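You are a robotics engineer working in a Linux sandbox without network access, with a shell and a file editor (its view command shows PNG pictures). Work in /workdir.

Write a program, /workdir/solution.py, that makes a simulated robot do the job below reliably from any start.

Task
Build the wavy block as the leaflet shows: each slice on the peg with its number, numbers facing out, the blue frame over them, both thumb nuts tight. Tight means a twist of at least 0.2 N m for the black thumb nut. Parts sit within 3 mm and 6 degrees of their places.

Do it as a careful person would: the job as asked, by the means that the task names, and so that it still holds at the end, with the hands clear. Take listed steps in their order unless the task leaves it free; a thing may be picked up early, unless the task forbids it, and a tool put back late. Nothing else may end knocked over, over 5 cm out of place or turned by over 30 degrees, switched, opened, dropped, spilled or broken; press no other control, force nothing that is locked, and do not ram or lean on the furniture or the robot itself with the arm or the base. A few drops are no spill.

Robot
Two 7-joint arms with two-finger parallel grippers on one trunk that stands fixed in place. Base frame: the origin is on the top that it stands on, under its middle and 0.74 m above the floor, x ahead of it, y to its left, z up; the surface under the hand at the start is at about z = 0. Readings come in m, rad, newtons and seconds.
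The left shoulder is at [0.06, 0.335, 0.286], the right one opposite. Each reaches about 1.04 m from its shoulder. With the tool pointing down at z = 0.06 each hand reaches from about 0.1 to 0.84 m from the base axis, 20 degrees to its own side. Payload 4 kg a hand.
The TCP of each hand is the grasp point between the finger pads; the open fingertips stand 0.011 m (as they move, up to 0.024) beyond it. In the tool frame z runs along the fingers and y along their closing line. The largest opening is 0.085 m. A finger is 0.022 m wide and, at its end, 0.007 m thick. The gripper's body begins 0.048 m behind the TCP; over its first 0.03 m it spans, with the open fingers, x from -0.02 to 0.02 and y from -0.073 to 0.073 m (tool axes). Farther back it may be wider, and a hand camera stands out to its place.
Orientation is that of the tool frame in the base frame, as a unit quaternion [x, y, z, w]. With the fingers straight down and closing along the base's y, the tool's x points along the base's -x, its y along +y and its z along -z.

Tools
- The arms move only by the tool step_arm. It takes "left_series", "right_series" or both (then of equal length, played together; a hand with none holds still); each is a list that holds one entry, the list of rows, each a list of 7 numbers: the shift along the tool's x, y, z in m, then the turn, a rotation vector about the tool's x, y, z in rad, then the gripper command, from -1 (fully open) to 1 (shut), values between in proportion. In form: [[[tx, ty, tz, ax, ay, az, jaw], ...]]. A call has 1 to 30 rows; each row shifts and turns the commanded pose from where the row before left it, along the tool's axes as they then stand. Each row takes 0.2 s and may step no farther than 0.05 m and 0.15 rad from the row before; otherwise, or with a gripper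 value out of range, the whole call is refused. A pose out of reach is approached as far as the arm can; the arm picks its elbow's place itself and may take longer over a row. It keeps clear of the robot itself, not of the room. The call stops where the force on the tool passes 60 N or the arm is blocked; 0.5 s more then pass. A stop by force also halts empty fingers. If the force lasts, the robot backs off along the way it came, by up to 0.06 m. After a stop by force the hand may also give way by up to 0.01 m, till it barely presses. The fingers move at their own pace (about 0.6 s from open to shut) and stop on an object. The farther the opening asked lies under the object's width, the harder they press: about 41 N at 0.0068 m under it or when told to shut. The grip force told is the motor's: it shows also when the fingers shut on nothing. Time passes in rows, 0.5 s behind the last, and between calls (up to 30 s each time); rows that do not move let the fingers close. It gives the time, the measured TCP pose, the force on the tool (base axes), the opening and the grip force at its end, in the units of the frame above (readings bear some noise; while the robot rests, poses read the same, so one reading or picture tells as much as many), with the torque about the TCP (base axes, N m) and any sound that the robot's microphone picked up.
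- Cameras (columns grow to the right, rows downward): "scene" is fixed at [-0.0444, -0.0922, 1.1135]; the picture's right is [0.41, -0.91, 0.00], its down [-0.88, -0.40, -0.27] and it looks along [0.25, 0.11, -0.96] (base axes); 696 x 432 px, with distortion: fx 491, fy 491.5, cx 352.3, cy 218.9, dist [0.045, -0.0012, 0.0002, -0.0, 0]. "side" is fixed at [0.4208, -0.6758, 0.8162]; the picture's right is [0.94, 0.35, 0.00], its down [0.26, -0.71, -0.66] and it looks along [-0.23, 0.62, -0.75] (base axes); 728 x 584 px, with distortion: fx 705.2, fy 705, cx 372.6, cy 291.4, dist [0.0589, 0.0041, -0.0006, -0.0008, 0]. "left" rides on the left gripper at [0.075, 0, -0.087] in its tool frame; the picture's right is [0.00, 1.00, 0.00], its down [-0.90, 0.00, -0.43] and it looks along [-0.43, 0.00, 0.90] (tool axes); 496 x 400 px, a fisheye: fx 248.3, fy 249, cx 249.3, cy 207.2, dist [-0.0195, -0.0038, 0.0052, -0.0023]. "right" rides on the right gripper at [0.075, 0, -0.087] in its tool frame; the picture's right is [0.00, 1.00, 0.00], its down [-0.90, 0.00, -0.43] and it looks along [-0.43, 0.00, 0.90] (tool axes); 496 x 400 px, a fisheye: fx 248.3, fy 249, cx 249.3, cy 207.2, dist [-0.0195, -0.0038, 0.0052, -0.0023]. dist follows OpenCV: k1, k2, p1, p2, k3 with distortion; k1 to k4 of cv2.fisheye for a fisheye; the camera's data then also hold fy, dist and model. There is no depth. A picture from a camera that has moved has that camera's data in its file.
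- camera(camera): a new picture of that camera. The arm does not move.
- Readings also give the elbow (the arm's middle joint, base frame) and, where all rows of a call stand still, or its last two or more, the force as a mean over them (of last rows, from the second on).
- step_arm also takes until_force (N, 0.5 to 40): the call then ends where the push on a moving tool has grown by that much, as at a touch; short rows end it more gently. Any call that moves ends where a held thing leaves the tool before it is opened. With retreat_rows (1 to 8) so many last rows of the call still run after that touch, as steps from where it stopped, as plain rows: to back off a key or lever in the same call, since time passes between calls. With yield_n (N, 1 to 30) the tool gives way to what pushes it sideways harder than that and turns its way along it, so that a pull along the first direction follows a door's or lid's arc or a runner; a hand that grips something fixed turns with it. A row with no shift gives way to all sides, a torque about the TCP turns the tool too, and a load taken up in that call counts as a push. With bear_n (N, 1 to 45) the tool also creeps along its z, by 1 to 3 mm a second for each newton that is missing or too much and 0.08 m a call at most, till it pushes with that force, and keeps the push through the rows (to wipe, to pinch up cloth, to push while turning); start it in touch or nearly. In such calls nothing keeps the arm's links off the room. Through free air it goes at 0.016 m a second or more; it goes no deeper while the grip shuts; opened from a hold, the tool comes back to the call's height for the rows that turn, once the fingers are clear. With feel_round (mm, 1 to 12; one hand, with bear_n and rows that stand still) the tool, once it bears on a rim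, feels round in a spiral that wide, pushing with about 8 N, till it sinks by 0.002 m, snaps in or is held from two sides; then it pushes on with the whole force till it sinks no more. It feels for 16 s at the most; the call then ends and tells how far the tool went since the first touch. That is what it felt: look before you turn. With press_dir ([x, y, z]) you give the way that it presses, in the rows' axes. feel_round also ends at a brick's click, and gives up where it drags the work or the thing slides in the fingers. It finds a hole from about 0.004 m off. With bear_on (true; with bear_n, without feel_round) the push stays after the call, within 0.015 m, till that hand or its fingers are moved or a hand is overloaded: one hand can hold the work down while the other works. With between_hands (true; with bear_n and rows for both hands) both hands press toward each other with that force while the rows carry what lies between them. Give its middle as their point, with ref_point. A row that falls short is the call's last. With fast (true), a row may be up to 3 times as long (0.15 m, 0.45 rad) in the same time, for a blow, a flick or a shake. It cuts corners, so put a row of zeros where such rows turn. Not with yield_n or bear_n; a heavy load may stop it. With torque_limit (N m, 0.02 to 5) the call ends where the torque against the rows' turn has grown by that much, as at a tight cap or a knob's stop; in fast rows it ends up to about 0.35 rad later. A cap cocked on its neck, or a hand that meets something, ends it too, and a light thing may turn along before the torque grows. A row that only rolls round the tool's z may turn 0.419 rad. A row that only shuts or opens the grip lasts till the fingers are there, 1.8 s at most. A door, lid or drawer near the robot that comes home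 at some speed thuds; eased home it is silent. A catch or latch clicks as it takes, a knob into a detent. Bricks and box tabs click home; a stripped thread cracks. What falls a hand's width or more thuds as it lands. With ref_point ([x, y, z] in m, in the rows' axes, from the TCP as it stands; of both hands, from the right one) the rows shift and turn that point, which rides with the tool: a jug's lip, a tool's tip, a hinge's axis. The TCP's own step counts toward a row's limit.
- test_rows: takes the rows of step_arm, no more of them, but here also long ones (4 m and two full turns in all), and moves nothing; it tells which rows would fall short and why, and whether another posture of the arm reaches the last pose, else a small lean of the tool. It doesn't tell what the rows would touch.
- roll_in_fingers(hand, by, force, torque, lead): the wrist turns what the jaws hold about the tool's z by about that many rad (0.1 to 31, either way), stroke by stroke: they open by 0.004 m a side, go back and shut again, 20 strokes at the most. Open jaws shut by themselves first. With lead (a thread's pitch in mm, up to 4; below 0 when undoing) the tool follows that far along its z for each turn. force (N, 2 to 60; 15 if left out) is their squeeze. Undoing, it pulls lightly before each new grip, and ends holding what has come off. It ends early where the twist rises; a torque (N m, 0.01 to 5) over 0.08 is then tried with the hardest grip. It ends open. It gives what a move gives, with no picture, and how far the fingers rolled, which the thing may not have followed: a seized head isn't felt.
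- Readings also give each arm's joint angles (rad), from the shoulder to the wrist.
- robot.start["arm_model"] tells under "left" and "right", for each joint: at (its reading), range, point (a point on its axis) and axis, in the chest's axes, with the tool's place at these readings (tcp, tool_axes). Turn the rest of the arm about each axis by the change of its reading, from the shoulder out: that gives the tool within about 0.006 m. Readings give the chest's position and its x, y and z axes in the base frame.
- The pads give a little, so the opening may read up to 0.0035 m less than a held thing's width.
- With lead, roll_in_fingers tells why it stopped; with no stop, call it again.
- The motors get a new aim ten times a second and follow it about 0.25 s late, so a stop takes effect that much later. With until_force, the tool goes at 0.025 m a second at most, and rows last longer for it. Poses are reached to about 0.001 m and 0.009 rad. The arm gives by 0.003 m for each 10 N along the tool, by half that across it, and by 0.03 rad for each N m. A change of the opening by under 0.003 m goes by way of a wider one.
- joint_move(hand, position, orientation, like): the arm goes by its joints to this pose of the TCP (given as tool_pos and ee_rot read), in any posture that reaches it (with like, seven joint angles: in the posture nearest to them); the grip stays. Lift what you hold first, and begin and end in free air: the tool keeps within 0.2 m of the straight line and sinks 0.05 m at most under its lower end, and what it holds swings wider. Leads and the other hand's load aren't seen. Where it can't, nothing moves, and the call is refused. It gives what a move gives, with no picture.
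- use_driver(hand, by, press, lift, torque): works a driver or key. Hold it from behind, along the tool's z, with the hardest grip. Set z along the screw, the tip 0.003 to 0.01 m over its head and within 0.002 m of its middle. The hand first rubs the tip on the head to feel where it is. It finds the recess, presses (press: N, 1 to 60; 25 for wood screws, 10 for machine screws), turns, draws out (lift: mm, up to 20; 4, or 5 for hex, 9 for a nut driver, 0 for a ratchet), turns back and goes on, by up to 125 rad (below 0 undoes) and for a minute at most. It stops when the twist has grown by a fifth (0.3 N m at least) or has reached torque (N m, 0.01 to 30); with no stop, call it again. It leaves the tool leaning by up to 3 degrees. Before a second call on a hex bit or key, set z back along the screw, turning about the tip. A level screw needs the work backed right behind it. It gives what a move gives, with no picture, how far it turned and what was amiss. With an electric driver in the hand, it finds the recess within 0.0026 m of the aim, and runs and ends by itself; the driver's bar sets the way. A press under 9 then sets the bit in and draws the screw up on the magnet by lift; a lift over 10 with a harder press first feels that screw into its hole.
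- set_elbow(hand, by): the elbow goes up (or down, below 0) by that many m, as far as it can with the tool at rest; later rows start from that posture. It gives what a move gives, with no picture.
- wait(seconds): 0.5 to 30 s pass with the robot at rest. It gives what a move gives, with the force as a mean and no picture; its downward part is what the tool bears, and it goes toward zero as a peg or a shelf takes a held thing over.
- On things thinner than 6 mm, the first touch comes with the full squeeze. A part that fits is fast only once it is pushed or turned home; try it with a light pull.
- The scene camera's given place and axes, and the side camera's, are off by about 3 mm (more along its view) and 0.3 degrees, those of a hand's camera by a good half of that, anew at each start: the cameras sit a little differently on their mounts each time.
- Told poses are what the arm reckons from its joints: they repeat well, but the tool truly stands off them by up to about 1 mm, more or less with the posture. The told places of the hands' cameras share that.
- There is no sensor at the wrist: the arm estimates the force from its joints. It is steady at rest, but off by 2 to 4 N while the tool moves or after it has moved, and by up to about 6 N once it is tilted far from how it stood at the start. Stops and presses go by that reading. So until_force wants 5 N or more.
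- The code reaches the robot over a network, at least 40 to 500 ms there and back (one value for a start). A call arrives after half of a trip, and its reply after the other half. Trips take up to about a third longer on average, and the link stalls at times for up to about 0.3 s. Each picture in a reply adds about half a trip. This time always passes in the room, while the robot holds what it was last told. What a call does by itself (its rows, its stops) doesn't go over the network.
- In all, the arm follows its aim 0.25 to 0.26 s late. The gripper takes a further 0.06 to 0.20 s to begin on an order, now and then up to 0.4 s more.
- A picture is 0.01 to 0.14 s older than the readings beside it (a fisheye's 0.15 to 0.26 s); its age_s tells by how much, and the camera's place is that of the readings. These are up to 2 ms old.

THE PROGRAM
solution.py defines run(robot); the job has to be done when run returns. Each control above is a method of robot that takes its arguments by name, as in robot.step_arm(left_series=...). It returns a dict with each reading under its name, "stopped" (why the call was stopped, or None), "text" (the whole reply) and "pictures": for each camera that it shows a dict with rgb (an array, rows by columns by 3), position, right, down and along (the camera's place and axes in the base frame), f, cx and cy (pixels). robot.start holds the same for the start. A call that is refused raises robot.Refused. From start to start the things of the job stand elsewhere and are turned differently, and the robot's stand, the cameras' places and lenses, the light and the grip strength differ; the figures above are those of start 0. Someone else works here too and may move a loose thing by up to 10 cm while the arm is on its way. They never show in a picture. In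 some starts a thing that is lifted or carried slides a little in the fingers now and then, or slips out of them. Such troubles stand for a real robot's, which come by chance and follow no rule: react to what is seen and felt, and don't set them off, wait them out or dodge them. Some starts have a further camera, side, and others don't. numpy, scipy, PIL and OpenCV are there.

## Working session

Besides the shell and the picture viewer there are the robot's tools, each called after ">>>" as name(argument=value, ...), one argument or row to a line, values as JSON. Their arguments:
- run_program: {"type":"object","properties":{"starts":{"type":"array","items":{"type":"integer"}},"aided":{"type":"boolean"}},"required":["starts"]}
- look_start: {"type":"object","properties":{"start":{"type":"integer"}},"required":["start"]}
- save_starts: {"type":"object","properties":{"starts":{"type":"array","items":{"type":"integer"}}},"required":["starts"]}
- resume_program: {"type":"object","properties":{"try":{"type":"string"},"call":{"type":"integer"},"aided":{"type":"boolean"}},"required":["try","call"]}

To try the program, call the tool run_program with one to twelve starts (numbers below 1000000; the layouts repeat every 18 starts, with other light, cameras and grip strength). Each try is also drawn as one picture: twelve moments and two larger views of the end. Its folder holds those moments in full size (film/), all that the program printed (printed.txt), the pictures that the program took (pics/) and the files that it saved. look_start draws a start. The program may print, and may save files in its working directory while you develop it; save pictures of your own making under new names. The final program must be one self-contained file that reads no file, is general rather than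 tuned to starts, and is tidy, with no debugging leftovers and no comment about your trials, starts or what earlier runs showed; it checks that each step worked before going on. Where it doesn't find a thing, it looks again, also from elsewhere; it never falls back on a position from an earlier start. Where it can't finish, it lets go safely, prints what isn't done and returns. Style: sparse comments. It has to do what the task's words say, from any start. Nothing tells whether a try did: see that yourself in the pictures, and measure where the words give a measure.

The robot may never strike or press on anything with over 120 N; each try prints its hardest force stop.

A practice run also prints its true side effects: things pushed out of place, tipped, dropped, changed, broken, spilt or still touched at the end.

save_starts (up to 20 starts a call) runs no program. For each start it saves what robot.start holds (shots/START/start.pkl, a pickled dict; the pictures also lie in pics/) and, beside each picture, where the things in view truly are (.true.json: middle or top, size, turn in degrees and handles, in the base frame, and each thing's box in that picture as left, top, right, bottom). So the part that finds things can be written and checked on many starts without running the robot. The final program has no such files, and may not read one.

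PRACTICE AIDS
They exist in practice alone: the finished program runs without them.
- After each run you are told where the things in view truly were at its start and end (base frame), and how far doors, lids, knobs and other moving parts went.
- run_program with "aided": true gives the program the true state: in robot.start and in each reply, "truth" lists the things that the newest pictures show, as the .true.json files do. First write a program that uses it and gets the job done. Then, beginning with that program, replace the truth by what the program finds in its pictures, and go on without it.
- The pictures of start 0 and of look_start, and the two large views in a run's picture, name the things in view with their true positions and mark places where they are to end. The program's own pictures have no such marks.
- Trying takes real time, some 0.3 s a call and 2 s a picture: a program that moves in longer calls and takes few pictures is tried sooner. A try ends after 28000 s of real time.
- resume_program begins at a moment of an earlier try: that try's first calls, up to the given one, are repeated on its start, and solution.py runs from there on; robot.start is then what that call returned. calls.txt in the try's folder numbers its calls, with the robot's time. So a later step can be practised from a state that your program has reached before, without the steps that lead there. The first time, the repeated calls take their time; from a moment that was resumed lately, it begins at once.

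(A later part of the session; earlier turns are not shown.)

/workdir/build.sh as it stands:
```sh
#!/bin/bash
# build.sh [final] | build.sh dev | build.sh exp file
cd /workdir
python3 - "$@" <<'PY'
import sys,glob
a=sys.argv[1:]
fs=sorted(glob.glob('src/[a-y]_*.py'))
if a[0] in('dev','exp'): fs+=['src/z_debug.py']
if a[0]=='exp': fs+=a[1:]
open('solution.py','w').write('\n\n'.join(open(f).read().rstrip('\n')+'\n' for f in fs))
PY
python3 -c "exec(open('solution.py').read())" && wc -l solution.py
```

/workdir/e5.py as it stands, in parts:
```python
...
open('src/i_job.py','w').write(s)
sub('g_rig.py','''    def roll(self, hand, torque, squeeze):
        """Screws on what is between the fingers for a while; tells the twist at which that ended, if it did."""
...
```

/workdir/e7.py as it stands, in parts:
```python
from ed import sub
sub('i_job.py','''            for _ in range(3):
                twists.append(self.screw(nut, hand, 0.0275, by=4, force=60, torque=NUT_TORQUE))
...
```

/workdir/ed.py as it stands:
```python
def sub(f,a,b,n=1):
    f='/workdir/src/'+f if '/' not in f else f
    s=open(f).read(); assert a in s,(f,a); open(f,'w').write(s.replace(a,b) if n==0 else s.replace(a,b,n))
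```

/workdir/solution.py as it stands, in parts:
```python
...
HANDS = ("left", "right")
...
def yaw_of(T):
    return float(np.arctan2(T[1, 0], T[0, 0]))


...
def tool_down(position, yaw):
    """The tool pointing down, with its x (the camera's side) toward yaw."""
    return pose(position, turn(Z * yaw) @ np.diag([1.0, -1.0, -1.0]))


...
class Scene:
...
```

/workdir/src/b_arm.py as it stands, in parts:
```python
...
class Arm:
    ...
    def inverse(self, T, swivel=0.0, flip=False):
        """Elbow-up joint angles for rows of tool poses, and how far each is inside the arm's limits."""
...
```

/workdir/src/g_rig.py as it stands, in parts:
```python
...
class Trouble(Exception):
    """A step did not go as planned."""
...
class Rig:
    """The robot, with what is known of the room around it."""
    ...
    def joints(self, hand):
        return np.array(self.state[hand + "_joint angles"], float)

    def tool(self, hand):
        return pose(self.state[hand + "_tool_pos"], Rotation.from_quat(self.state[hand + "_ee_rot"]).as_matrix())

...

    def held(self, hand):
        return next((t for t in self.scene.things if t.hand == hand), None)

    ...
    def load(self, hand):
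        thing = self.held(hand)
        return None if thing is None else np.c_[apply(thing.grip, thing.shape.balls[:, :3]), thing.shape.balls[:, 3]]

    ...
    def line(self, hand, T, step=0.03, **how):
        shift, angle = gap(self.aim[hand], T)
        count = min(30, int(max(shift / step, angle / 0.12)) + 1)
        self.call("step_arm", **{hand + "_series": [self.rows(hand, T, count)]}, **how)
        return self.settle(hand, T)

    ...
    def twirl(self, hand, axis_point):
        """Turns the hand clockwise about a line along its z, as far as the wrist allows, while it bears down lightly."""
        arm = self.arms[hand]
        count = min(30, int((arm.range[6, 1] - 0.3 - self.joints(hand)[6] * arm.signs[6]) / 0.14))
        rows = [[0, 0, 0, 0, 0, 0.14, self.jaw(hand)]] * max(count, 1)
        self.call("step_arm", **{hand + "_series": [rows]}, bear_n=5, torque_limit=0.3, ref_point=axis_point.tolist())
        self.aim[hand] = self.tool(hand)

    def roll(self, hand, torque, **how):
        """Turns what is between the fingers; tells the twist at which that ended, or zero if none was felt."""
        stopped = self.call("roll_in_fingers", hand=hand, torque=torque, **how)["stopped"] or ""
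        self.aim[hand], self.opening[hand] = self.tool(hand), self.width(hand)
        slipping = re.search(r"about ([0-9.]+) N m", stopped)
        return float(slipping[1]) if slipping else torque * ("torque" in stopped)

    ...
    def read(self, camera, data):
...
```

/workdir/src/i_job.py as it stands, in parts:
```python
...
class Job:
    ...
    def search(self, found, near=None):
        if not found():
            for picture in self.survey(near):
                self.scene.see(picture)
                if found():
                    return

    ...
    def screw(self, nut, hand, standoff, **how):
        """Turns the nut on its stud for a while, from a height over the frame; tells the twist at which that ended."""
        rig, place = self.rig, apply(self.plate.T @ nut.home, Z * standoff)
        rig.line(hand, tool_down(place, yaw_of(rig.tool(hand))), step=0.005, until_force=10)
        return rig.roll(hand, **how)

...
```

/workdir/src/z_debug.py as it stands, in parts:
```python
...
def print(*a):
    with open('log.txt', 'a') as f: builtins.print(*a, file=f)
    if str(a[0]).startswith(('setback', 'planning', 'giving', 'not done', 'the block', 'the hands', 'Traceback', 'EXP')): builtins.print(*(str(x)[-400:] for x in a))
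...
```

```bash
cd /workdir && for s in 75 49 53 45 46; do echo == $s; grep -h roll_in runs/035_start$s/log.txt | grep -v "'torque': 1.5" | cut -c1-260; done
```

```text
== 75
   #286 599.9 roll_in_fingers left {'torque': 0.3, 'by': 31, 'force': 20, 'lead': 1.0} p=[0.29, -0.0538, 0.0614] F=[-0.8, -0.2, 0.9] w=0.0384 q7=2.847  {'fingers rolled': 14.137, 'strokes': 6}
   #288 672.0 roll_in_fingers left {'torque': 0.3, 'by': 20.863, 'force': 20, 'lead': 1.0} p=[0.2901, -0.0539, 0.063] F=[-1.3, 1.2, -0.3] w=0.0384 q7=2.845  {'fingers rolled': 15.708, 'strokes': 6}
   #290 703.2 roll_in_fingers left {'torque': 0.3, 'by': 5.154999999999999, 'force': 20, 'lead': 1.0} p=[0.2902, -0.0542, 0.063] F=[-1.3, 0.2, 0.1] w=0.0384 q7=1.852  {'fingers rolled': 5.149, 'strokes': 3}
   #315 811.8 roll_in_fingers right {'torque': 0.3, 'by': 31, 'force': 20, 'lead': 1.0} p=[0.2907, 0.1747, 0.0628] F=[0.7, 1.2, -0.5] w=0.0388 q7=-2.958  {'fingers rolled': 13.788, 'strokes': 5}
   #317 884.9 roll_in_fingers right {'torque': 0.3, 'by': 21.212, 'force': 20, 'lead': 1.0} p=[0.2901, 0.1738, 0.0615] F=[-0.9, 0.0, -1.8] w=0.0391 q7=-2.993  {'fingers rolled': 15.708, 'strokes': 6}
   #319 924.4 roll_in_fingers right {'torque': 0.3, 'by': 5.504, 'force': 20, 'lead': 1.0} p=[0.2904, 0.1738, 0.0648] F=[-0.2, 0.7, -0.4] w=0.0394 q7=-0.773 it turns too hard, or the strokes slip, at about 0.21 N m {'fingers rolled': 3.159, 'strokes': 4}
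   #324 953.2 roll_in_fingers right {'torque': 0.4, 'by': 4, 'force': 60} p=[0.2898, 0.1745, 0.062] F=[0.2, -0.2, -1.1] w=0.0394 q7=-1.698  {'fingers rolled': 3.997, 'strokes': 2}
   #326 978.1 roll_in_fingers right {'torque': 0.4, 'by': 4, 'force': 60} p=[0.2901, 0.174, 0.0614] F=[2.2, 0.8, -2.1] w=0.0381 q7=-2.466  {'fingers rolled': 3.997, 'strokes': 2}
   #328 1012.5 roll_in_fingers right {'torque': 0.3, 'by': 4, 'force': 60} p=[0.2907, 0.1741, 0.0614] F=[-0.3, 0.6, -3.6] w=0.0394 q7=-0.588  {'fingers rolled': 3.997, 'strokes': 3}
   #330 1053.4 roll_in_fingers right {'torque': 0.25, 'by': 4, 'force': 60} p=[0.2904, 0.1741, 0.0609] F=[0.4, -0.7, -1.2] w=0.0388 q7=-0.621 the twist at the wrist rose to the torque asked for {'fingers rolled': 2.985, 'strokes': 5}
   #336 1081.0 roll_in_fingers right {'torque': 0.4, 'by': 4, 'force': 60} p=[0.2896, -0.0534, 0.0625] F=[1.3, 0.8, -0.7] w=0.0388 q7=-1.14  {'fingers rolled': 3.997, 'strokes': 2}
   #338 1106.3 roll_in_fingers right {'torque': 0.4, 'by': 4, 'force': 60} p=[0.2901, -0.0538, 0.0617] F=[1.6, 0.2, 0.2] w=0.0388 q7=-1.934  {'fingers rolled': 3.997, 'strokes': 3}
   #340 1130.2 roll_in_fingers right {'torque': 0.3, 'by': 4, 'force': 60} p=[0.2897, -0.0544, 0.0615] F=[-1.6, 2.0, -0.8] w=0.0388 q7=-2.606  {'fingers rolled': 3.997, 'strokes': 2}
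   #342 1154.4 roll_in_fingers right {'torque': 0.25, 'by': 4, 'force': 60} p=[0.2913, -0.0534, 0.0611] F=[-0.4, 1.0, -1.7] w=0.0384 q7=-0.428 the twist at the wrist rose to the torque asked for {'fingers rolled': 0.017, 'strokes': 2}
== 49
   #331 635.7 roll_in_fingers left {'torque': 0.3, 'by': 31, 'force': 20, 'lead': 1.0} p=[0.2915, -0.0544, 0.0608] F=[2.8, 0.9, 1.7] w=0.0379 q7=2.831  {'fingers rolled': 14.137, 'strokes': 6}
   #333 708.5 roll_in_fingers left {'torque': 0.3, 'by': 20.863, 'force': 20, 'lead': 1.0} p=[0.2912, -0.0552, 0.0596] F=[1.2, -1.0, 2.5] w=0.0384 q7=2.848  {'fingers rolled': 15.708, 'strokes': 6}
   #335 739.6 roll_in_fingers left {'torque': 0.3, 'by': 5.154999999999999, 'force': 20, 'lead': 1.0} p=[0.2912, -0.0544, 0.0635] F=[2.2, -1.2, 1.6] w=0.0384 q7=1.859  {'fingers rolled': 5.149, 'strokes': 3}
   #358 846.0 roll_in_fingers left {'torque': 0.3, 'by': 31, 'force': 20, 'lead': 1.0} p=[0.291, 0.1736, 0.0604] F=[1.0, 0.6, 1.8] w=0.0389 q7=2.882  {'fingers rolled': 14.661, 'strokes': 6}
   #360 918.7 roll_in_fingers left {'torque': 0.3, 'by': 20.339, 'force': 20, 'lead': 1.0} p=[0.2906, 0.1736, 0.0613] F=[1.3, 0.3, 2.5] w=0.0391 q7=2.885  {'fingers rolled': 15.708, 'strokes': 6}
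   #362 958.3 roll_in_fingers left {'torque': 0.3, 'by': 4.6309999999999985, 'force': 20, 'lead': 1.0} p=[0.2913, 0.1742, 0.0638] F=[2.6, -1.0, 1.7] w=0.0396 q7=0.768 the twist at the wrist rose to the torque asked for {'fingers rolled': 3.595, 'strokes': 4}
   #369 993.8 roll_in_fingers right {'torque': 0.4, 'by': 4, 'force': 60} p=[0.2879, 0.1753, 0.0619] F=[1.1, 0.2, 0.4] w=0.0391 q7=-1.651  {'fingers rolled': 3.997, 'strokes': 2}
   #371 1017.9 roll_in_fingers right {'torque': 0.4, 'by': 4, 'force': 60} p=[0.2896, 0.174, 0.0612] F=[0.7, 1.1, -0.3] w=0.0396 q7=-2.447  {'fingers rolled': 3.997, 'strokes': 2}
   #373 1041.6 roll_in_fingers right {'torque': 0.3, 'by': 4, 'force': 60} p=[0.2898, 0.1737, 0.0607] F=[0.3, 1.8, 0.2] w=0.0384 q7=0.059 the twist at the wrist rose to the torque asked for {'fingers rolled': 0.017, 'strokes': 2}
   #379 1067.5 roll_in_fingers right {'torque': 0.4, 'by': 4, 'force': 60} p=[0.2899, -0.053, 0.0612] F=[1.6, 0.1, 1.7] w=0.0389 q7=-1.183  {'fingers rolled': 3.997, 'strokes': 2}
   #381 1092.6 roll_in_fingers right {'torque': 0.4, 'by': 4, 'force': 60} p=[0.2899, -0.0548, 0.0622] F=[0.1, 0.1, -0.5] w=0.0389 q7=-1.934  {'fingers rolled': 3.997, 'strokes': 3}
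   #383 1115.3 roll_in_fingers right {'torque': 0.3, 'by': 4, 'force': 60} p=[0.2895, -0.0548, 0.0615] F=[0.3, 0.6, 1.5] w=0.0389 q7=-2.611  {'fingers rolled': 3.997, 'strokes': 2}
   #385 1139.3 roll_in_fingers right {'torque': 0.25, 'by': 4, 'force': 60} p=[0.2899, -0.0536, 0.0609] F=[1.6, 0.9, 0.1] w=0.0384 q7=-0.424 the twist at the wrist rose to the torque asked for {'fingers rolled': 0.035, 'strokes': 2}
== 53
   #270 586.4 roll_in_fingers right {'torque': 0.3, 'by': 31, 'force': 20, 'lead': 1.0} p=[0.2893, 0.0735, 0.0621] F=[-0.9, 0.2, 0.9] w=0.0387 q7=-3.012  {'fingers rolled': 14.137, 'strokes': 6}
   #272 660.1 roll_in_fingers right {'torque': 0.3, 'by': 20.863, 'force': 20, 'lead': 1.0} p=[0.289, 0.0737, 0.0636] F=[-0.7, 0.4, -0.3] w=0.0387 q7=-3.051  {'fingers rolled': 15.708, 'strokes': 6}
   #274 692.2 roll_in_fingers right {'torque': 0.3, 'by': 5.154999999999999, 'force': 20, 'lead': 1.0} p=[0.2894, 0.0747, 0.0645] F=[-1.1, 0.5, 1.8] w=0.0387 q7=-2.15  {'fingers rolled': 5.149, 'strokes': 3}
   #298 799.5 roll_in_fingers left {'torque': 0.3, 'by': 31, 'force': 20, 'lead': 1.0} p=[0.2903, -0.1541, 0.063] F=[1.4, 0.5, 0.3] w=0.0385 q7=2.763  {'fingers rolled': 13.963, 'strokes': 5}
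   #300 872.1 roll_in_fingers left {'torque': 0.3, 'by': 21.037, 'force': 20, 'lead': 1.0} p=[0.2902, -0.153, 0.0626] F=[0.4, -0.3, 0.0] w=0.0385 q7=2.791  {'fingers rolled': 15.708, 'strokes': 6}
   #302 912.2 roll_in_fingers left {'torque': 0.3, 'by': 5.328999999999999, 'force': 20, 'lead': 1.0} p=[0.29, -0.1546, 0.0633] F=[1.5, 0.3, 1.3] w=0.0385 q7=0.579 the twist at the wrist rose to the torque asked for {'fingers rolled': 3.246, 'strokes': 4}
   #307 942.1 roll_in_fingers left {'torque': 0.4, 'by': 4, 'force': 60} p=[0.2888, -0.1545, 0.0619] F=[1.2, 0.9, 1.1] w=0.0387 q7=1.316  {'fingers rolled': 3.997, 'strokes': 2}
   #309 967.2 roll_in_fingers left {'torque': 0.4, 'by': 4, 'force': 60} p=[0.2933, -0.1554, 0.0611] F=[1.1, -0.1, 0.7] w=0.0387 q7=2.091  {'fingers rolled': 3.997, 'strokes': 3}
   #311 981.7 roll_in_fingers left {'torque': 0.3, 'by': 4, 'force': 60} p=[0.2903, -0.1541, 0.0611] F=[1.1, 0.1, 0.1] w=0.0385 q7=2.187 the twist at the wrist rose to the torque asked for {'fingers rolled': 0.035, 'strokes': 2}
   #318 1018.6 roll_in_fingers right {'torque': 0.4, 'by': 4, 'force': 60} p=[0.2888, 0.0733, 0.0625] F=[-2.3, 0.4, 0.4] w=0.0387 q7=-1.484  {'fingers rolled': 3.997, 'strokes': 2}
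   #320 1051.7 roll_in_fingers right {'torque': 0.4, 'by': 4, 'force': 60} p=[0.289, 0.0768, 0.0612] F=[-1.5, 2.4, 0.6] w=0.0393 q7=-2.227  {'fingers rolled': 3.997, 'strokes': 4}
   #322 1086.9 roll_in_fingers right {'torque': 0.3, 'by': 4, 'force': 60} p=[0.289, 0.0732, 0.0611] F=[0.2, 0.3, 0.4] w=0.0395 q7=-3.033  {'fingers rolled': 3.997, 'strokes': 4}
   #324 1113.3 roll_in_fingers right {'torque': 0.25, 'by': 4, 'force': 60} p=[0.2894, 0.0741, 0.0607] F=[-1.0, 1.5, 1.1] w=0.0385 q7=-0.152 the twist at the wrist rose to the torque asked for {'fingers rolled': 0.279, 'strokes': 2}
== 45
   #333 614.9 roll_in_fingers right {'torque': 0.3, 'by': 31, 'force': 20, 'lead': 1.0} p=[0.2897, -0.0539, 0.0628] F=[1.6, 0.6, 1.0] w=0.0384 q7=-2.937  {'fingers rolled': 14.486, 'strokes': 6}
   #335 687.4 roll_in_fingers right {'torque': 0.3, 'by': 20.514, 'force': 20, 'lead': 1.0} p=[0.2894, -0.0543, 0.0618] F=[1.9, 0.6, 0.7] w=0.0384 q7=-2.995  {'fingers rolled': 15.708, 'strokes': 6}
   #337 718.3 roll_in_fingers right {'torque': 0.3, 'by': 4.805999999999999, 'force': 20, 'lead': 1.0} p=[0.2901, -0.0546, 0.0634] F=[1.6, 2.3, 1.5] w=0.0384 q7=-1.833  {'fingers rolled': 4.8, 'strokes': 3}
   #392 885.9 roll_in_fingers right {'torque': 0.3, 'by': 31, 'force': 20, 'lead': 1.0} p=[0.2898, 0.1741, 0.0629] F=[0.9, 0.9, 0.4] w=0.0384 q7=-2.948  {'fingers rolled': 13.788, 'strokes': 5}
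   #394 958.4 roll_in_fingers right {'torque': 0.3, 'by': 21.212, 'force': 20, 'lead': 1.0} p=[0.2901, 0.1728, 0.0619] F=[1.4, 0.0, 1.3] w=0.0384 q7=-2.972  {'fingers rolled': 15.708, 'strokes': 6}
   #396 999.7 roll_in_fingers right {'torque': 0.3, 'by': 5.504, 'force': 20, 'lead': 1.0} p=[0.2895, 0.1736, 0.0634] F=[0.9, -0.8, 1.3] w=0.0384 q7=-0.96 it turns too hard, or the strokes slip, at about 0.25 N m {'fingers rolled': 3.142, 'strokes': 4}
   #401 1028.6 roll_in_fingers right {'torque': 0.4, 'by': 4, 'force': 60} p=[0.2902, 0.1734, 0.0618] F=[1.8, 0.9, 0.4] w=0.0397 q7=-1.702  {'fingers rolled': 3.997, 'strokes': 2}
   #403 1042.4 roll_in_fingers right {'torque': 0.4, 'by': 4, 'force': 60} p=[0.2893, 0.1744, 0.0607] F=[1.6, 0.9, 0.4] w=0.0384 q7=-1.874 the twist at the wrist rose to the torque asked for {'fingers rolled': 0.035, 'strokes': 2}
   #409 1074.0 roll_in_fingers right {'torque': 0.4, 'by': 4, 'force': 60} p=[0.2888, -0.0537, 0.062] F=[1.2, 0.0, 1.5] w=0.0387 q7=-1.183  {'fingers rolled': 3.997, 'strokes': 2}
   #411 1119.0 roll_in_fingers right {'torque': 0.4, 'by': 4, 'force': 60} p=[0.2898, -0.0546, 0.0616] F=[0.3, 0.9, 0.5] w=0.0387 q7=-1.234  {'fingers rolled': 3.997, 'strokes': 6}
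   #413 1133.7 roll_in_fingers right {'torque': 0.3, 'by': 4, 'force': 60} p=[0.2887, -0.0526, 0.0606] F=[1.2, 0.7, 1.0] w=0.0397 q7=-1.501 the twist at the wrist rose to the torque asked for {'fingers rolled': 0.367, 'strokes': 2}
== 46
   #305 568.7 roll_in_fingers right {'torque': 0.3, 'by': 31, 'force': 20, 'lead': 1.0} p=[0.2396, 0.0242, 0.0624] F=[-1.8, 0.7, 1.0] w=0.0381 q7=-2.229  {'fingers rolled': 13.265, 'strokes': 5}
   #307 641.4 roll_in_fingers right {'torque': 0.3, 'by': 21.735, 'force': 20, 'lead': 1.0} p=[0.2401, 0.0239, 0.0625] F=[0.4, -0.1, 0.9] w=0.0381 q7=-2.845  {'fingers rolled': 16.406, 'strokes': 6}
   #309 673.0 roll_in_fingers right {'torque': 0.3, 'by': 5.329000000000001, 'force': 20, 'lead': 1.0} p=[0.2399, 0.0242, 0.0642] F=[-1.8, 0.6, 0.0] w=0.0381 q7=-2.119  {'fingers rolled': 5.323, 'strokes': 3}
   #335 788.8 roll_in_fingers left {'torque': 0.3, 'by': 31, 'force': 20, 'lead': 1.0} p=[0.2407, -0.2036, 0.0609] F=[2.2, 0.3, 0.1] w=0.0381 q7=2.88  {'fingers rolled': 14.137, 'strokes': 6}
   #337 860.6 roll_in_fingers left {'torque': 0.3, 'by': 20.863, 'force': 20, 'lead': 1.0} p=[0.2402, -0.2045, 0.0612] F=[1.8, -1.3, -1.3] w=0.0381 q7=2.716  {'fingers rolled': 15.533, 'strokes': 6}
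   #339 902.9 roll_in_fingers left {'torque': 0.3, 'by': 5.33, 'force': 20, 'lead': 1.0} p=[0.2408, -0.204, 0.0634] F=[1.2, -0.6, 0.2] w=0.0381 q7=0.585 the twist at the wrist rose to the torque asked for {'fingers rolled': 3.805, 'strokes': 4}
   #344 937.4 roll_in_fingers left {'torque': 0.4, 'by': 4, 'force': 60} p=[0.2406, -0.2042, 0.0611] F=[-0.3, -1.3, -1.7] w=0.0381 q7=-1.932 the twist at the wrist rose to the torque asked for {'fingers rolled': 1.047, 'strokes': 2}
   #350 960.5 roll_in_fingers left {'torque': 0.4, 'by': 4, 'force': 60} p=[0.2411, 0.025, 0.0617] F=[2.6, -1.7, -0.2] w=0.0381 q7=-1.988 the twist at the wrist rose to the torque asked for {'fingers rolled': 0.017, 'strokes': 2}
```

```bash
cd /workdir && grep -l "shut on nothing" runs/*/log.txt; grep -h "roll_in" runs/*/log.txt | wc -l; grep -h "roll_in" runs/*/log.txt | grep -i "nothing" | cut -c1-250; ls runs/035_start48; sed -n '345,352p' runs/035_start48/calls.txt | cut -c1-300; ls runs/035_start48/pics | tail -12; python3 - <<'E'
import pickle,glob
f=sorted(glob.glob('shots/*/start.pkl'))[0]
s=pickle.load(open(f,'rb'))
for h in ('left','right'):
    print(h,[j['range'] for j in s['arm_model'][h]['joints']] if 'joints' in s['arm_model'][h] else s['arm_model'][h])
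E
```

```text
runs/035_start48/log.txt
496
   #349 1101.5 roll_in_fingers left {'torque': 0.25, 'by': 4, 'force': 60} p=[0.2969, -0.2298, 0.0577] F=[-0.6, -1.3, -0.2] w=0.0 q7=-0.12 the grip shut on nothing {'fingers rolled': 0.0, 'strokes': 0}
calls.txt
film
film.png
log.txt
p001.pkl
p002.pkl
p003.pkl
p004.pkl
p005.pkl
p006.pkl
p007.pkl
p008.pkl
p009.pkl
p010.pkl
p011.pkl
p012.pkl
p013.pkl
p014.pkl
p015.pkl
p016.pkl
p017.pkl
p018.pkl
p019.pkl
p020.pkl
p021.pkl
p022.pkl
p023.pkl
p024.pkl
p025.pkl
p026.pkl
p027.pkl
p028.pkl
p029.pkl
p030.pkl
p031.pkl
p032.pkl
p033.pkl
p034.pkl
p035.pkl
p036.pkl
p037.pkl
p038.pkl
p039.pkl
p040.pkl
p041.pkl
p042.pkl
p043.pkl
p044.pkl
p045.pkl
p046.pkl
p047.pkl
p048.pkl
p049.pkl
p050.pkl
p051.pkl
p052.pkl
p053.pkl
p054.pkl
p055.pkl
p056.pkl
p057.pkl
p058.pkl
p059.pkl
p060.pkl
p061.pkl
p062.pkl
p063.pkl
p064.pkl
p065.pkl
p066.pkl
p067.pkl
p068.pkl
p069.pkl
p070.pkl
p071.pkl
p072.pkl
p073.pkl
p074.pkl
p075.pkl
p076.pkl
p077.pkl
p078.pkl
p079.pkl
p080.pkl
p081.pkl
p082.pkl
p083.pkl
p084.pkl
p085.pkl
p086.pkl
p087.pkl
p088.pkl
p089.pkl
p090.pkl
p091.pkl
p092.pkl
p093.pkl
p094.pkl
p095.pkl
p096.pkl
p097.pkl
p098.pkl
p099.pkl
p100.pkl
p101.pkl
p102.pkl
p103.pkl
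p104.pkl
p105.pkl
p106.pkl
p107.pkl
p108.pkl
p109.pkl
p110.pkl
p111.pkl
p112.pkl
p113.pkl
p114.pkl
p115.pkl
p116.pkl
p117.pkl
p118.pkl
pics
printed.txt
solution.py
345 961.7 s roll_in_fingers
346 961.8 s camera
347 963.1 s step_arm
348 964.3 s step_arm
349 973.7 s joint_move
350 978.1 s step_arm
351 993.0 s roll_in_fingers
352 993.1 s camera
493_left.json
493_left.png
501_left.json
501_left.png
505_left.json
505_left.png
508_left.json
508_left.png
511_left.json
511_left.png
514_left.json
514_left.png
left {'at': [0.08186, 0.3447, -0.52744, 1.56748, 0.17872, 1.27618, 2.50525], 'range': [[-3.05433, 3.05433], [-2.19911, 2.19911], [-3.05433, 3.05433], [0.03491, 2.53073], [-3.05433, 3.05433], [-2.04204, 2.04204], [-3.05433, 3.05433]], 'point': [[0.06, 0.33, -0.1283], [0.0604, 0.3354, 0.0], [0.1318, 0.3359, 0.198], [0.1992, 0.3248, 0.3971], [0.3564, 0.2012, 0.338], [0.4379, 0.1408, 0.3074], [0.438, 0.1406, 0.1399]], 'axis': [[0.0, 0.0, -1.0], [0.0818, 0.9967, 0.0], [0.3368, -0.0276, 0.9412], [0.5427, 0.8225, -0.1701], [0.7705, -0.5682, -0.2889], [0.5935, 0.8048, 0.0001], [0.0012, -0.0008, -1.0]], 'slides': [False, False, False, False, False, False, False], 'tcp': [0.4382, 0.1404, -0.0021], 'tool_axes': [[-1.0, -0.001, -0.0012], [-0.001, 1.0, -0.0008], [0.0012, -0.0008, -1.0]]}
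right {'at': [0.47892, 0.52447, 0.95557, 1.39906, -0.42359, 1.43326, -2.67227], 'range': [[-3.05433, 3.05433], [-2.19911, 2.19911], [-3.05433, 3.05433], [0.03491, 2.53073], [-3.05433, 3.05433], [-2.04204, 2.04204], [-3.05433, 3.05433]], 'point': [[0.06, -0.33, -0.1283], [0.0625, -0.3348, 0.0], [0.1589, -0.2919, 0.1821], [0.2547, -0.238, 0.3616], [0.4412, -0.326, 0.3305], [0.5349, -0.3733, 0.316], [0.5349, -0.3734, 0.1486]], 'axis': [[0.0, 0.0, 1.0], [-0.4608, 0.8875, 0.0], [-0.4444, -0.2307, -0.8656], [0.3614, 0.8379, -0.4089], [-0.8836, 0.4478, 0.1368], [0.4519, 0.8921, -0.0019], [0.0005, 0.0018, 1.0]], 'slides': [False, False, False, False, False, False, False], 'tcp': [0.5348, -0.3737, 0.0065], 'tool_axes': [[-1.0, -0.0005, 0.0005], [-0.0005, 1.0, -0.0018], [-0.0005, -0.0018, -1.0]]}
```

```bash
cd /workdir && python3 - <<'E'
import re,glob
# rolls by starting q7 and displacement
rows=[]
for f in sorted(glob.glob('runs/*/log.txt')):
    prev={}
    for l in open(f):
        m=re.match(r"\s+#(\d+) ([\d.]+) (\w+) (left|right) (.*?) p=\[(.*?)\] F=\[(.*?)\] w=([\d.-]+) q7=([\d.-]+)(.*)",l)
        if not m: continue
        h=m[4]; p=[float(x) for x in m[6].split(',')]; q=float(m[9])
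        if m[3]=='roll_in_fingers' and h in prev:
            p0,q0=prev[h]
            d=((p[0]-p0[0])**2+(p[1]-p0[1])**2)**.5
            rows.append((d,q0,q,h,f,m[1],m[5],m[10]))
        prev[h]=(p,q)
print(len(rows))
for r in sorted(rows,reverse=True)[:8]: print(round(r[0]*1000,1),*r[1:])
print('start near limit')
for r in sorted(rows,key=lambda r:-abs(r[1]))[:25]: print(round(r[0]*1000,1),*r[1:])
E
```

```text
496
26.3 3.058 -0.12 left runs/035_start48/log.txt 349 {'torque': 0.25, 'by': 4, 'force': 60}  the grip shut on nothing {'fingers rolled': 0.0, 'strokes': 0}
5.9 2.288 -1.14 right runs/035_start75/log.txt 350 {'torque': 1.5, 'by': 4, 'force': 60}   {'fingers rolled': 3.997, 'strokes': 2}
5.8 -1.836 -2.559 right runs/029_start75/log.txt 350 {'torque': 1.5, 'by': 4, 'force': 60}   {'fingers rolled': 3.997, 'strokes': 2}
5.0 -1.791 -2.674 right runs/028_start75/log.txt 342 {'torque': 0.4, 'by': 4, 'force': 60}   {'fingers rolled': 3.997, 'strokes': 2}
4.5 -1.499 -2.403 right runs/035_start45/log.txt 431 {'torque': 1.5, 'by': 4, 'force': 60}   {'fingers rolled': 3.997, 'strokes': 2}
4.2 -2.218 1.449 left runs/035_start48/log.txt 343 {'torque': 0.4, 'by': 4, 'force': 60}   {'fingers rolled': 3.997, 'strokes': 2}
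3.9 -1.103 -1.852 right runs/029_start75/log.txt 348 {'torque': 1.5, 'by': 4, 'force': 60}   {'fingers rolled': 3.997, 'strokes': 3}
3.6 1.311 2.091 left runs/035_start53/log.txt 309 {'torque': 0.4, 'by': 4, 'force': 60}   {'fingers rolled': 3.997, 'strokes': 3}
start near limit
1.4 -3.068 -0.744 right runs/024_start30/log.txt 267 {'torque': 0.3, 'by': 31, 'force': 20, 'lead': 1.0}  the twist at the wrist rose to the torque asked for {'fingers rolled': 6.964, 'strokes': 5}
3.1 -3.065 -3.056 right runs/025_start48/log.txt 295 {'torque': 0.3, 'by': 31, 'force': 20, 'lead': 1.0}   {'fingers rolled': 10.472, 'strokes': 6}
1.4 -3.063 -1.328 right runs/025_start48/log.txt 298 {'torque': 0.4, 'by': 4, 'force': 60}   {'fingers rolled': 3.997, 'strokes': 3}
1.7 -3.063 -1.908 right runs/035_start48/log.txt 293 {'torque': 0.3, 'by': 4.805999999999999, 'force': 20, 'lead': 1.0}   {'fingers rolled': 4.8, 'strokes': 3}
1.1 -3.063 -2.15 right runs/035_start53/log.txt 274 {'torque': 0.3, 'by': 5.154999999999999, 'force': 20, 'lead': 1.0}   {'fingers rolled': 5.149, 'strokes': 3}
26.3 3.058 -0.12 left runs/035_start48/log.txt 349 {'torque': 0.25, 'by': 4, 'force': 60}  the grip shut on nothing {'fingers rolled': 0.0, 'strokes': 0}
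1.4 -3.053 -0.836 right runs/028_start71/log.txt 277 {'torque': 0.3, 'by': 31, 'force': 20, 'lead': 1.0}  the twist at the wrist rose to the torque asked for {'fingers rolled': 7.4, 'strokes': 5}
2.5 -3.051 -1.206 right runs/028_start75/log.txt 333 {'torque': 0.3, 'by': 4, 'force': 60}   {'fingers rolled': 3.997, 'strokes': 3}
1.5 -3.042 -0.929 right runs/018_start35/log.txt 276 {'by': 31, 'force': 20, 'torque': 0.34, 'lead': 1.0}  the twist at the wrist rose to the torque asked for {'fingers rolled': 7.4, 'strokes': 5}
0.8 -3.042 -1.384 right runs/025_start47/log.txt 282 {'torque': 0.3, 'by': 31, 'force': 20, 'lead': 1.0}   {'fingers rolled': 13.474, 'strokes': 7}
0.5 -3.037 -0.899 right runs/025_start53/log.txt 274 {'torque': 0.3, 'by': 31, 'force': 20, 'lead': 1.0}  the twist at the wrist rose to the torque asked for {'fingers rolled': 7.418, 'strokes': 5}
0.6 -3.035 -0.744 right runs/028_start66/log.txt 281 {'torque': 0.3, 'by': 31, 'force': 20, 'lead': 1.0}  the twist at the wrist rose to the torque asked for {'fingers rolled': 6.946, 'strokes': 5}
0.6 -3.033 -0.995 right runs/018_start30/log.txt 265 {'by': 31, 'force': 20, 'torque': 0.34, 'lead': 1.0}  the twist at the wrist rose to the torque asked for {'fingers rolled': 7.418, 'strokes': 5}
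1.4 -3.028 -0.927 right runs/025_start42/log.txt 276 {'torque': 0.3, 'by': 31, 'force': 20, 'lead': 1.0}  the twist at the wrist rose to the torque asked for {'fingers rolled': 7.4, 'strokes': 5}
1.3 -3.028 -1.025 right runs/025_start47/log.txt 254 {'torque': 0.3, 'by': 31, 'force': 20, 'lead': 1.0}  the twist at the wrist rose to the torque asked for {'fingers rolled': 7.4, 'strokes': 5}
1.1 -3.028 -0.944 right runs/028_start73/log.txt 272 {'torque': 0.3, 'by': 31, 'force': 20, 'lead': 1.0}  the twist at the wrist rose to the torque asked for {'fingers rolled': 7.418, 'strokes': 5}
1.4 -3.026 -1.464 right runs/018_start37/log.txt 311 {'by': 31, 'force': 20, 'torque': 0.34, 'lead': 1.0}   {'fingers rolled': 13.666, 'strokes': 7}
1.6 -3.026 -3.072 right runs/025_start48/log.txt 293 {'torque': 0.3, 'by': 31, 'force': 20, 'lead': 1.0}   {'fingers rolled': 15.708, 'strokes': 6}
0.7 -3.014 -3.054 right runs/035_start48/log.txt 291 {'torque': 0.3, 'by': 20.514, 'force': 20, 'lead': 1.0}   {'fingers rolled': 15.708, 'strokes': 6}
0.9 -3.012 -3.054 right runs/024_start30/log.txt 265 {'torque': 0.3, 'by': 31, 'force': 20, 'lead': 1.0}   {'fingers rolled': 15.708, 'strokes': 6}
1.8 -3.011 -3.075 right runs/028_start73/log.txt 270 {'torque': 0.3, 'by': 31, 'force': 20, 'lead': 1.0}   {'fingers rolled': 15.708, 'strokes': 6}
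1.2 -3.007 -3.051 right runs/035_start53/log.txt 272 {'torque': 0.3, 'by': 20.863, 'force': 20, 'lead': 1.0}   {'fingers rolled': 15.708, 'strokes': 6}
1.9 -3.004 -3.065 right runs/018_start30/log.txt 263 {'by': 31, 'force': 20, 'torque': 0.34, 'lead': 1.0}   {'fingers rolled': 15.708, 'strokes': 6}
1.3 -2.998 -3.061 right runs/028_start66/log.txt 279 {'torque': 0.3, 'by': 31, 'force': 20, 'lead': 1.0}   {'fingers rolled': 15.708, 'strokes': 6}
1.1 -2.997 -1.333 right runs/018_start38/log.txt 306 {'by': 31, 'force': 20, 'torque': 0.34, 'lead': 1.0}  the twist at the wrist rose to the torque asked for {'fingers rolled': 4.276, 'strokes': 4}
```

```bash
cd /workdir && cp -r src src_bak10 && python3 - <<'E'
from ed import sub
sub('g_rig.py','''    def held(self, hand):''','''    def wrist_room(self, hand):
        """How much farther the hand can turn clockwise."""
        arm = self.arms[hand]
        return arm.range[6, 1] - self.joints(hand)[6] * arm.signs[6]

    def held(self, hand):''')
sub('g_rig.py','''        arm = self.arms[hand]
        count = min(30, int((arm.range[6, 1] - 0.3 - self.joints(hand)[6] * arm.signs[6]) / 0.14))
''','''        count = min(30, int((self.wrist_room(hand) - 0.3) / 0.14))
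''')
sub('g_rig.py','''        slipping = re.search(''','''        if "nothing" in stopped:
            raise Trouble("the fingers missed what they were to turn")
        slipping = re.search(''')
sub('i_job.py','''        rig.line(hand, tool_down(place, yaw_of(rig.tool(hand))), step=0.005, until_force=10)
''','''        yaw = yaw_of(rig.tool(hand)) + max(0.5 - rig.wrist_room(hand), 0)
        rig.line(hand, tool_down(place, yaw), step=0.005, until_force=10)
''')
E
grep -n "def tool_down" -A6 src/*.py; grep -n "def yaw_of" -A4 src/*.py; grep -n "def flat" -A4 src/*.py; grep -n "signs" src/b_arm.py
./build.sh final && python3 - <<'E'
import pickle,glob,numpy as np
exec(open('solution.py').read())
s=pickle.load(open(sorted(glob.glob('shots/*/start.pkl'))[0],'rb'))
class R: start=s; Refused=Exception
rig=Rig(R,Scene())
for h in HANDS:
    T=rig.tool(h); q=rig.joints(h); a=rig.arms[h]
    T2=tool_down(T[:3,3],yaw_of(T)+0.3)
    q2=a.inverse([T2],q[2],q[5]<0)[0][0]
    print(h,'room',round(rig.wrist_room(h),3),'after turning back 0.3:',round(a.range[6,1]-q2[6]*a.signs[6],3))
E
```

```text
src/a_core.py:88:def tool_down(position, yaw):
src/a_core.py-89-    """The tool pointing down, with its x (the camera's side) toward yaw."""
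src/a_core.py-90-    return pose(position, turn(Z * yaw) @ np.diag([1.0, -1.0, -1.0]))
src/a_core.py-91-
src/a_core.py-92-
src/a_core.py-93-HALF_TURN = flat(0, 0, np.pi)
src/a_core.py-94-
src/a_core.py:55:def yaw_of(T):
src/a_core.py-56-    return float(np.arctan2(T[1, 0], T[0, 0]))
src/a_core.py-57-
src/a_core.py-58-
src/a_core.py-59-def raised(T, height):
src/a_core.py:51:def flat(x, y, yaw, z=0.0):
src/a_core.py-52-    return pose((x, y, z), turn(Z * yaw))
src/a_core.py-53-
src/a_core.py-54-
src/a_core.py-55-def yaw_of(T):
44:        self.signs = self.axes.sum(1)
70:        q[:, 2] = swivel * self.signs[2]
79:            reached, joints = self.forward(q * self.signs)
87:        q = q * self.signs
2144 solution.py
left room 0.549 after turning back 0.3: 0.85
right room 0.382 after turning back 0.3: 0.684
```

```bash
cd /workdir && grep -h "roll_in" runs/*/log.txt | sed -E 's/.*q7=[-0-9.]+ //; s/\{.fingers.*//; s/[0-9.]+ N m/X N m/' | sort | uniq -c
```

```text
    337  
     13 it turns too hard, or the strokes slip, at about X N m 
      1 the grip shut on nothing 
    145 the twist at the wrist rose to the torque asked for 
```

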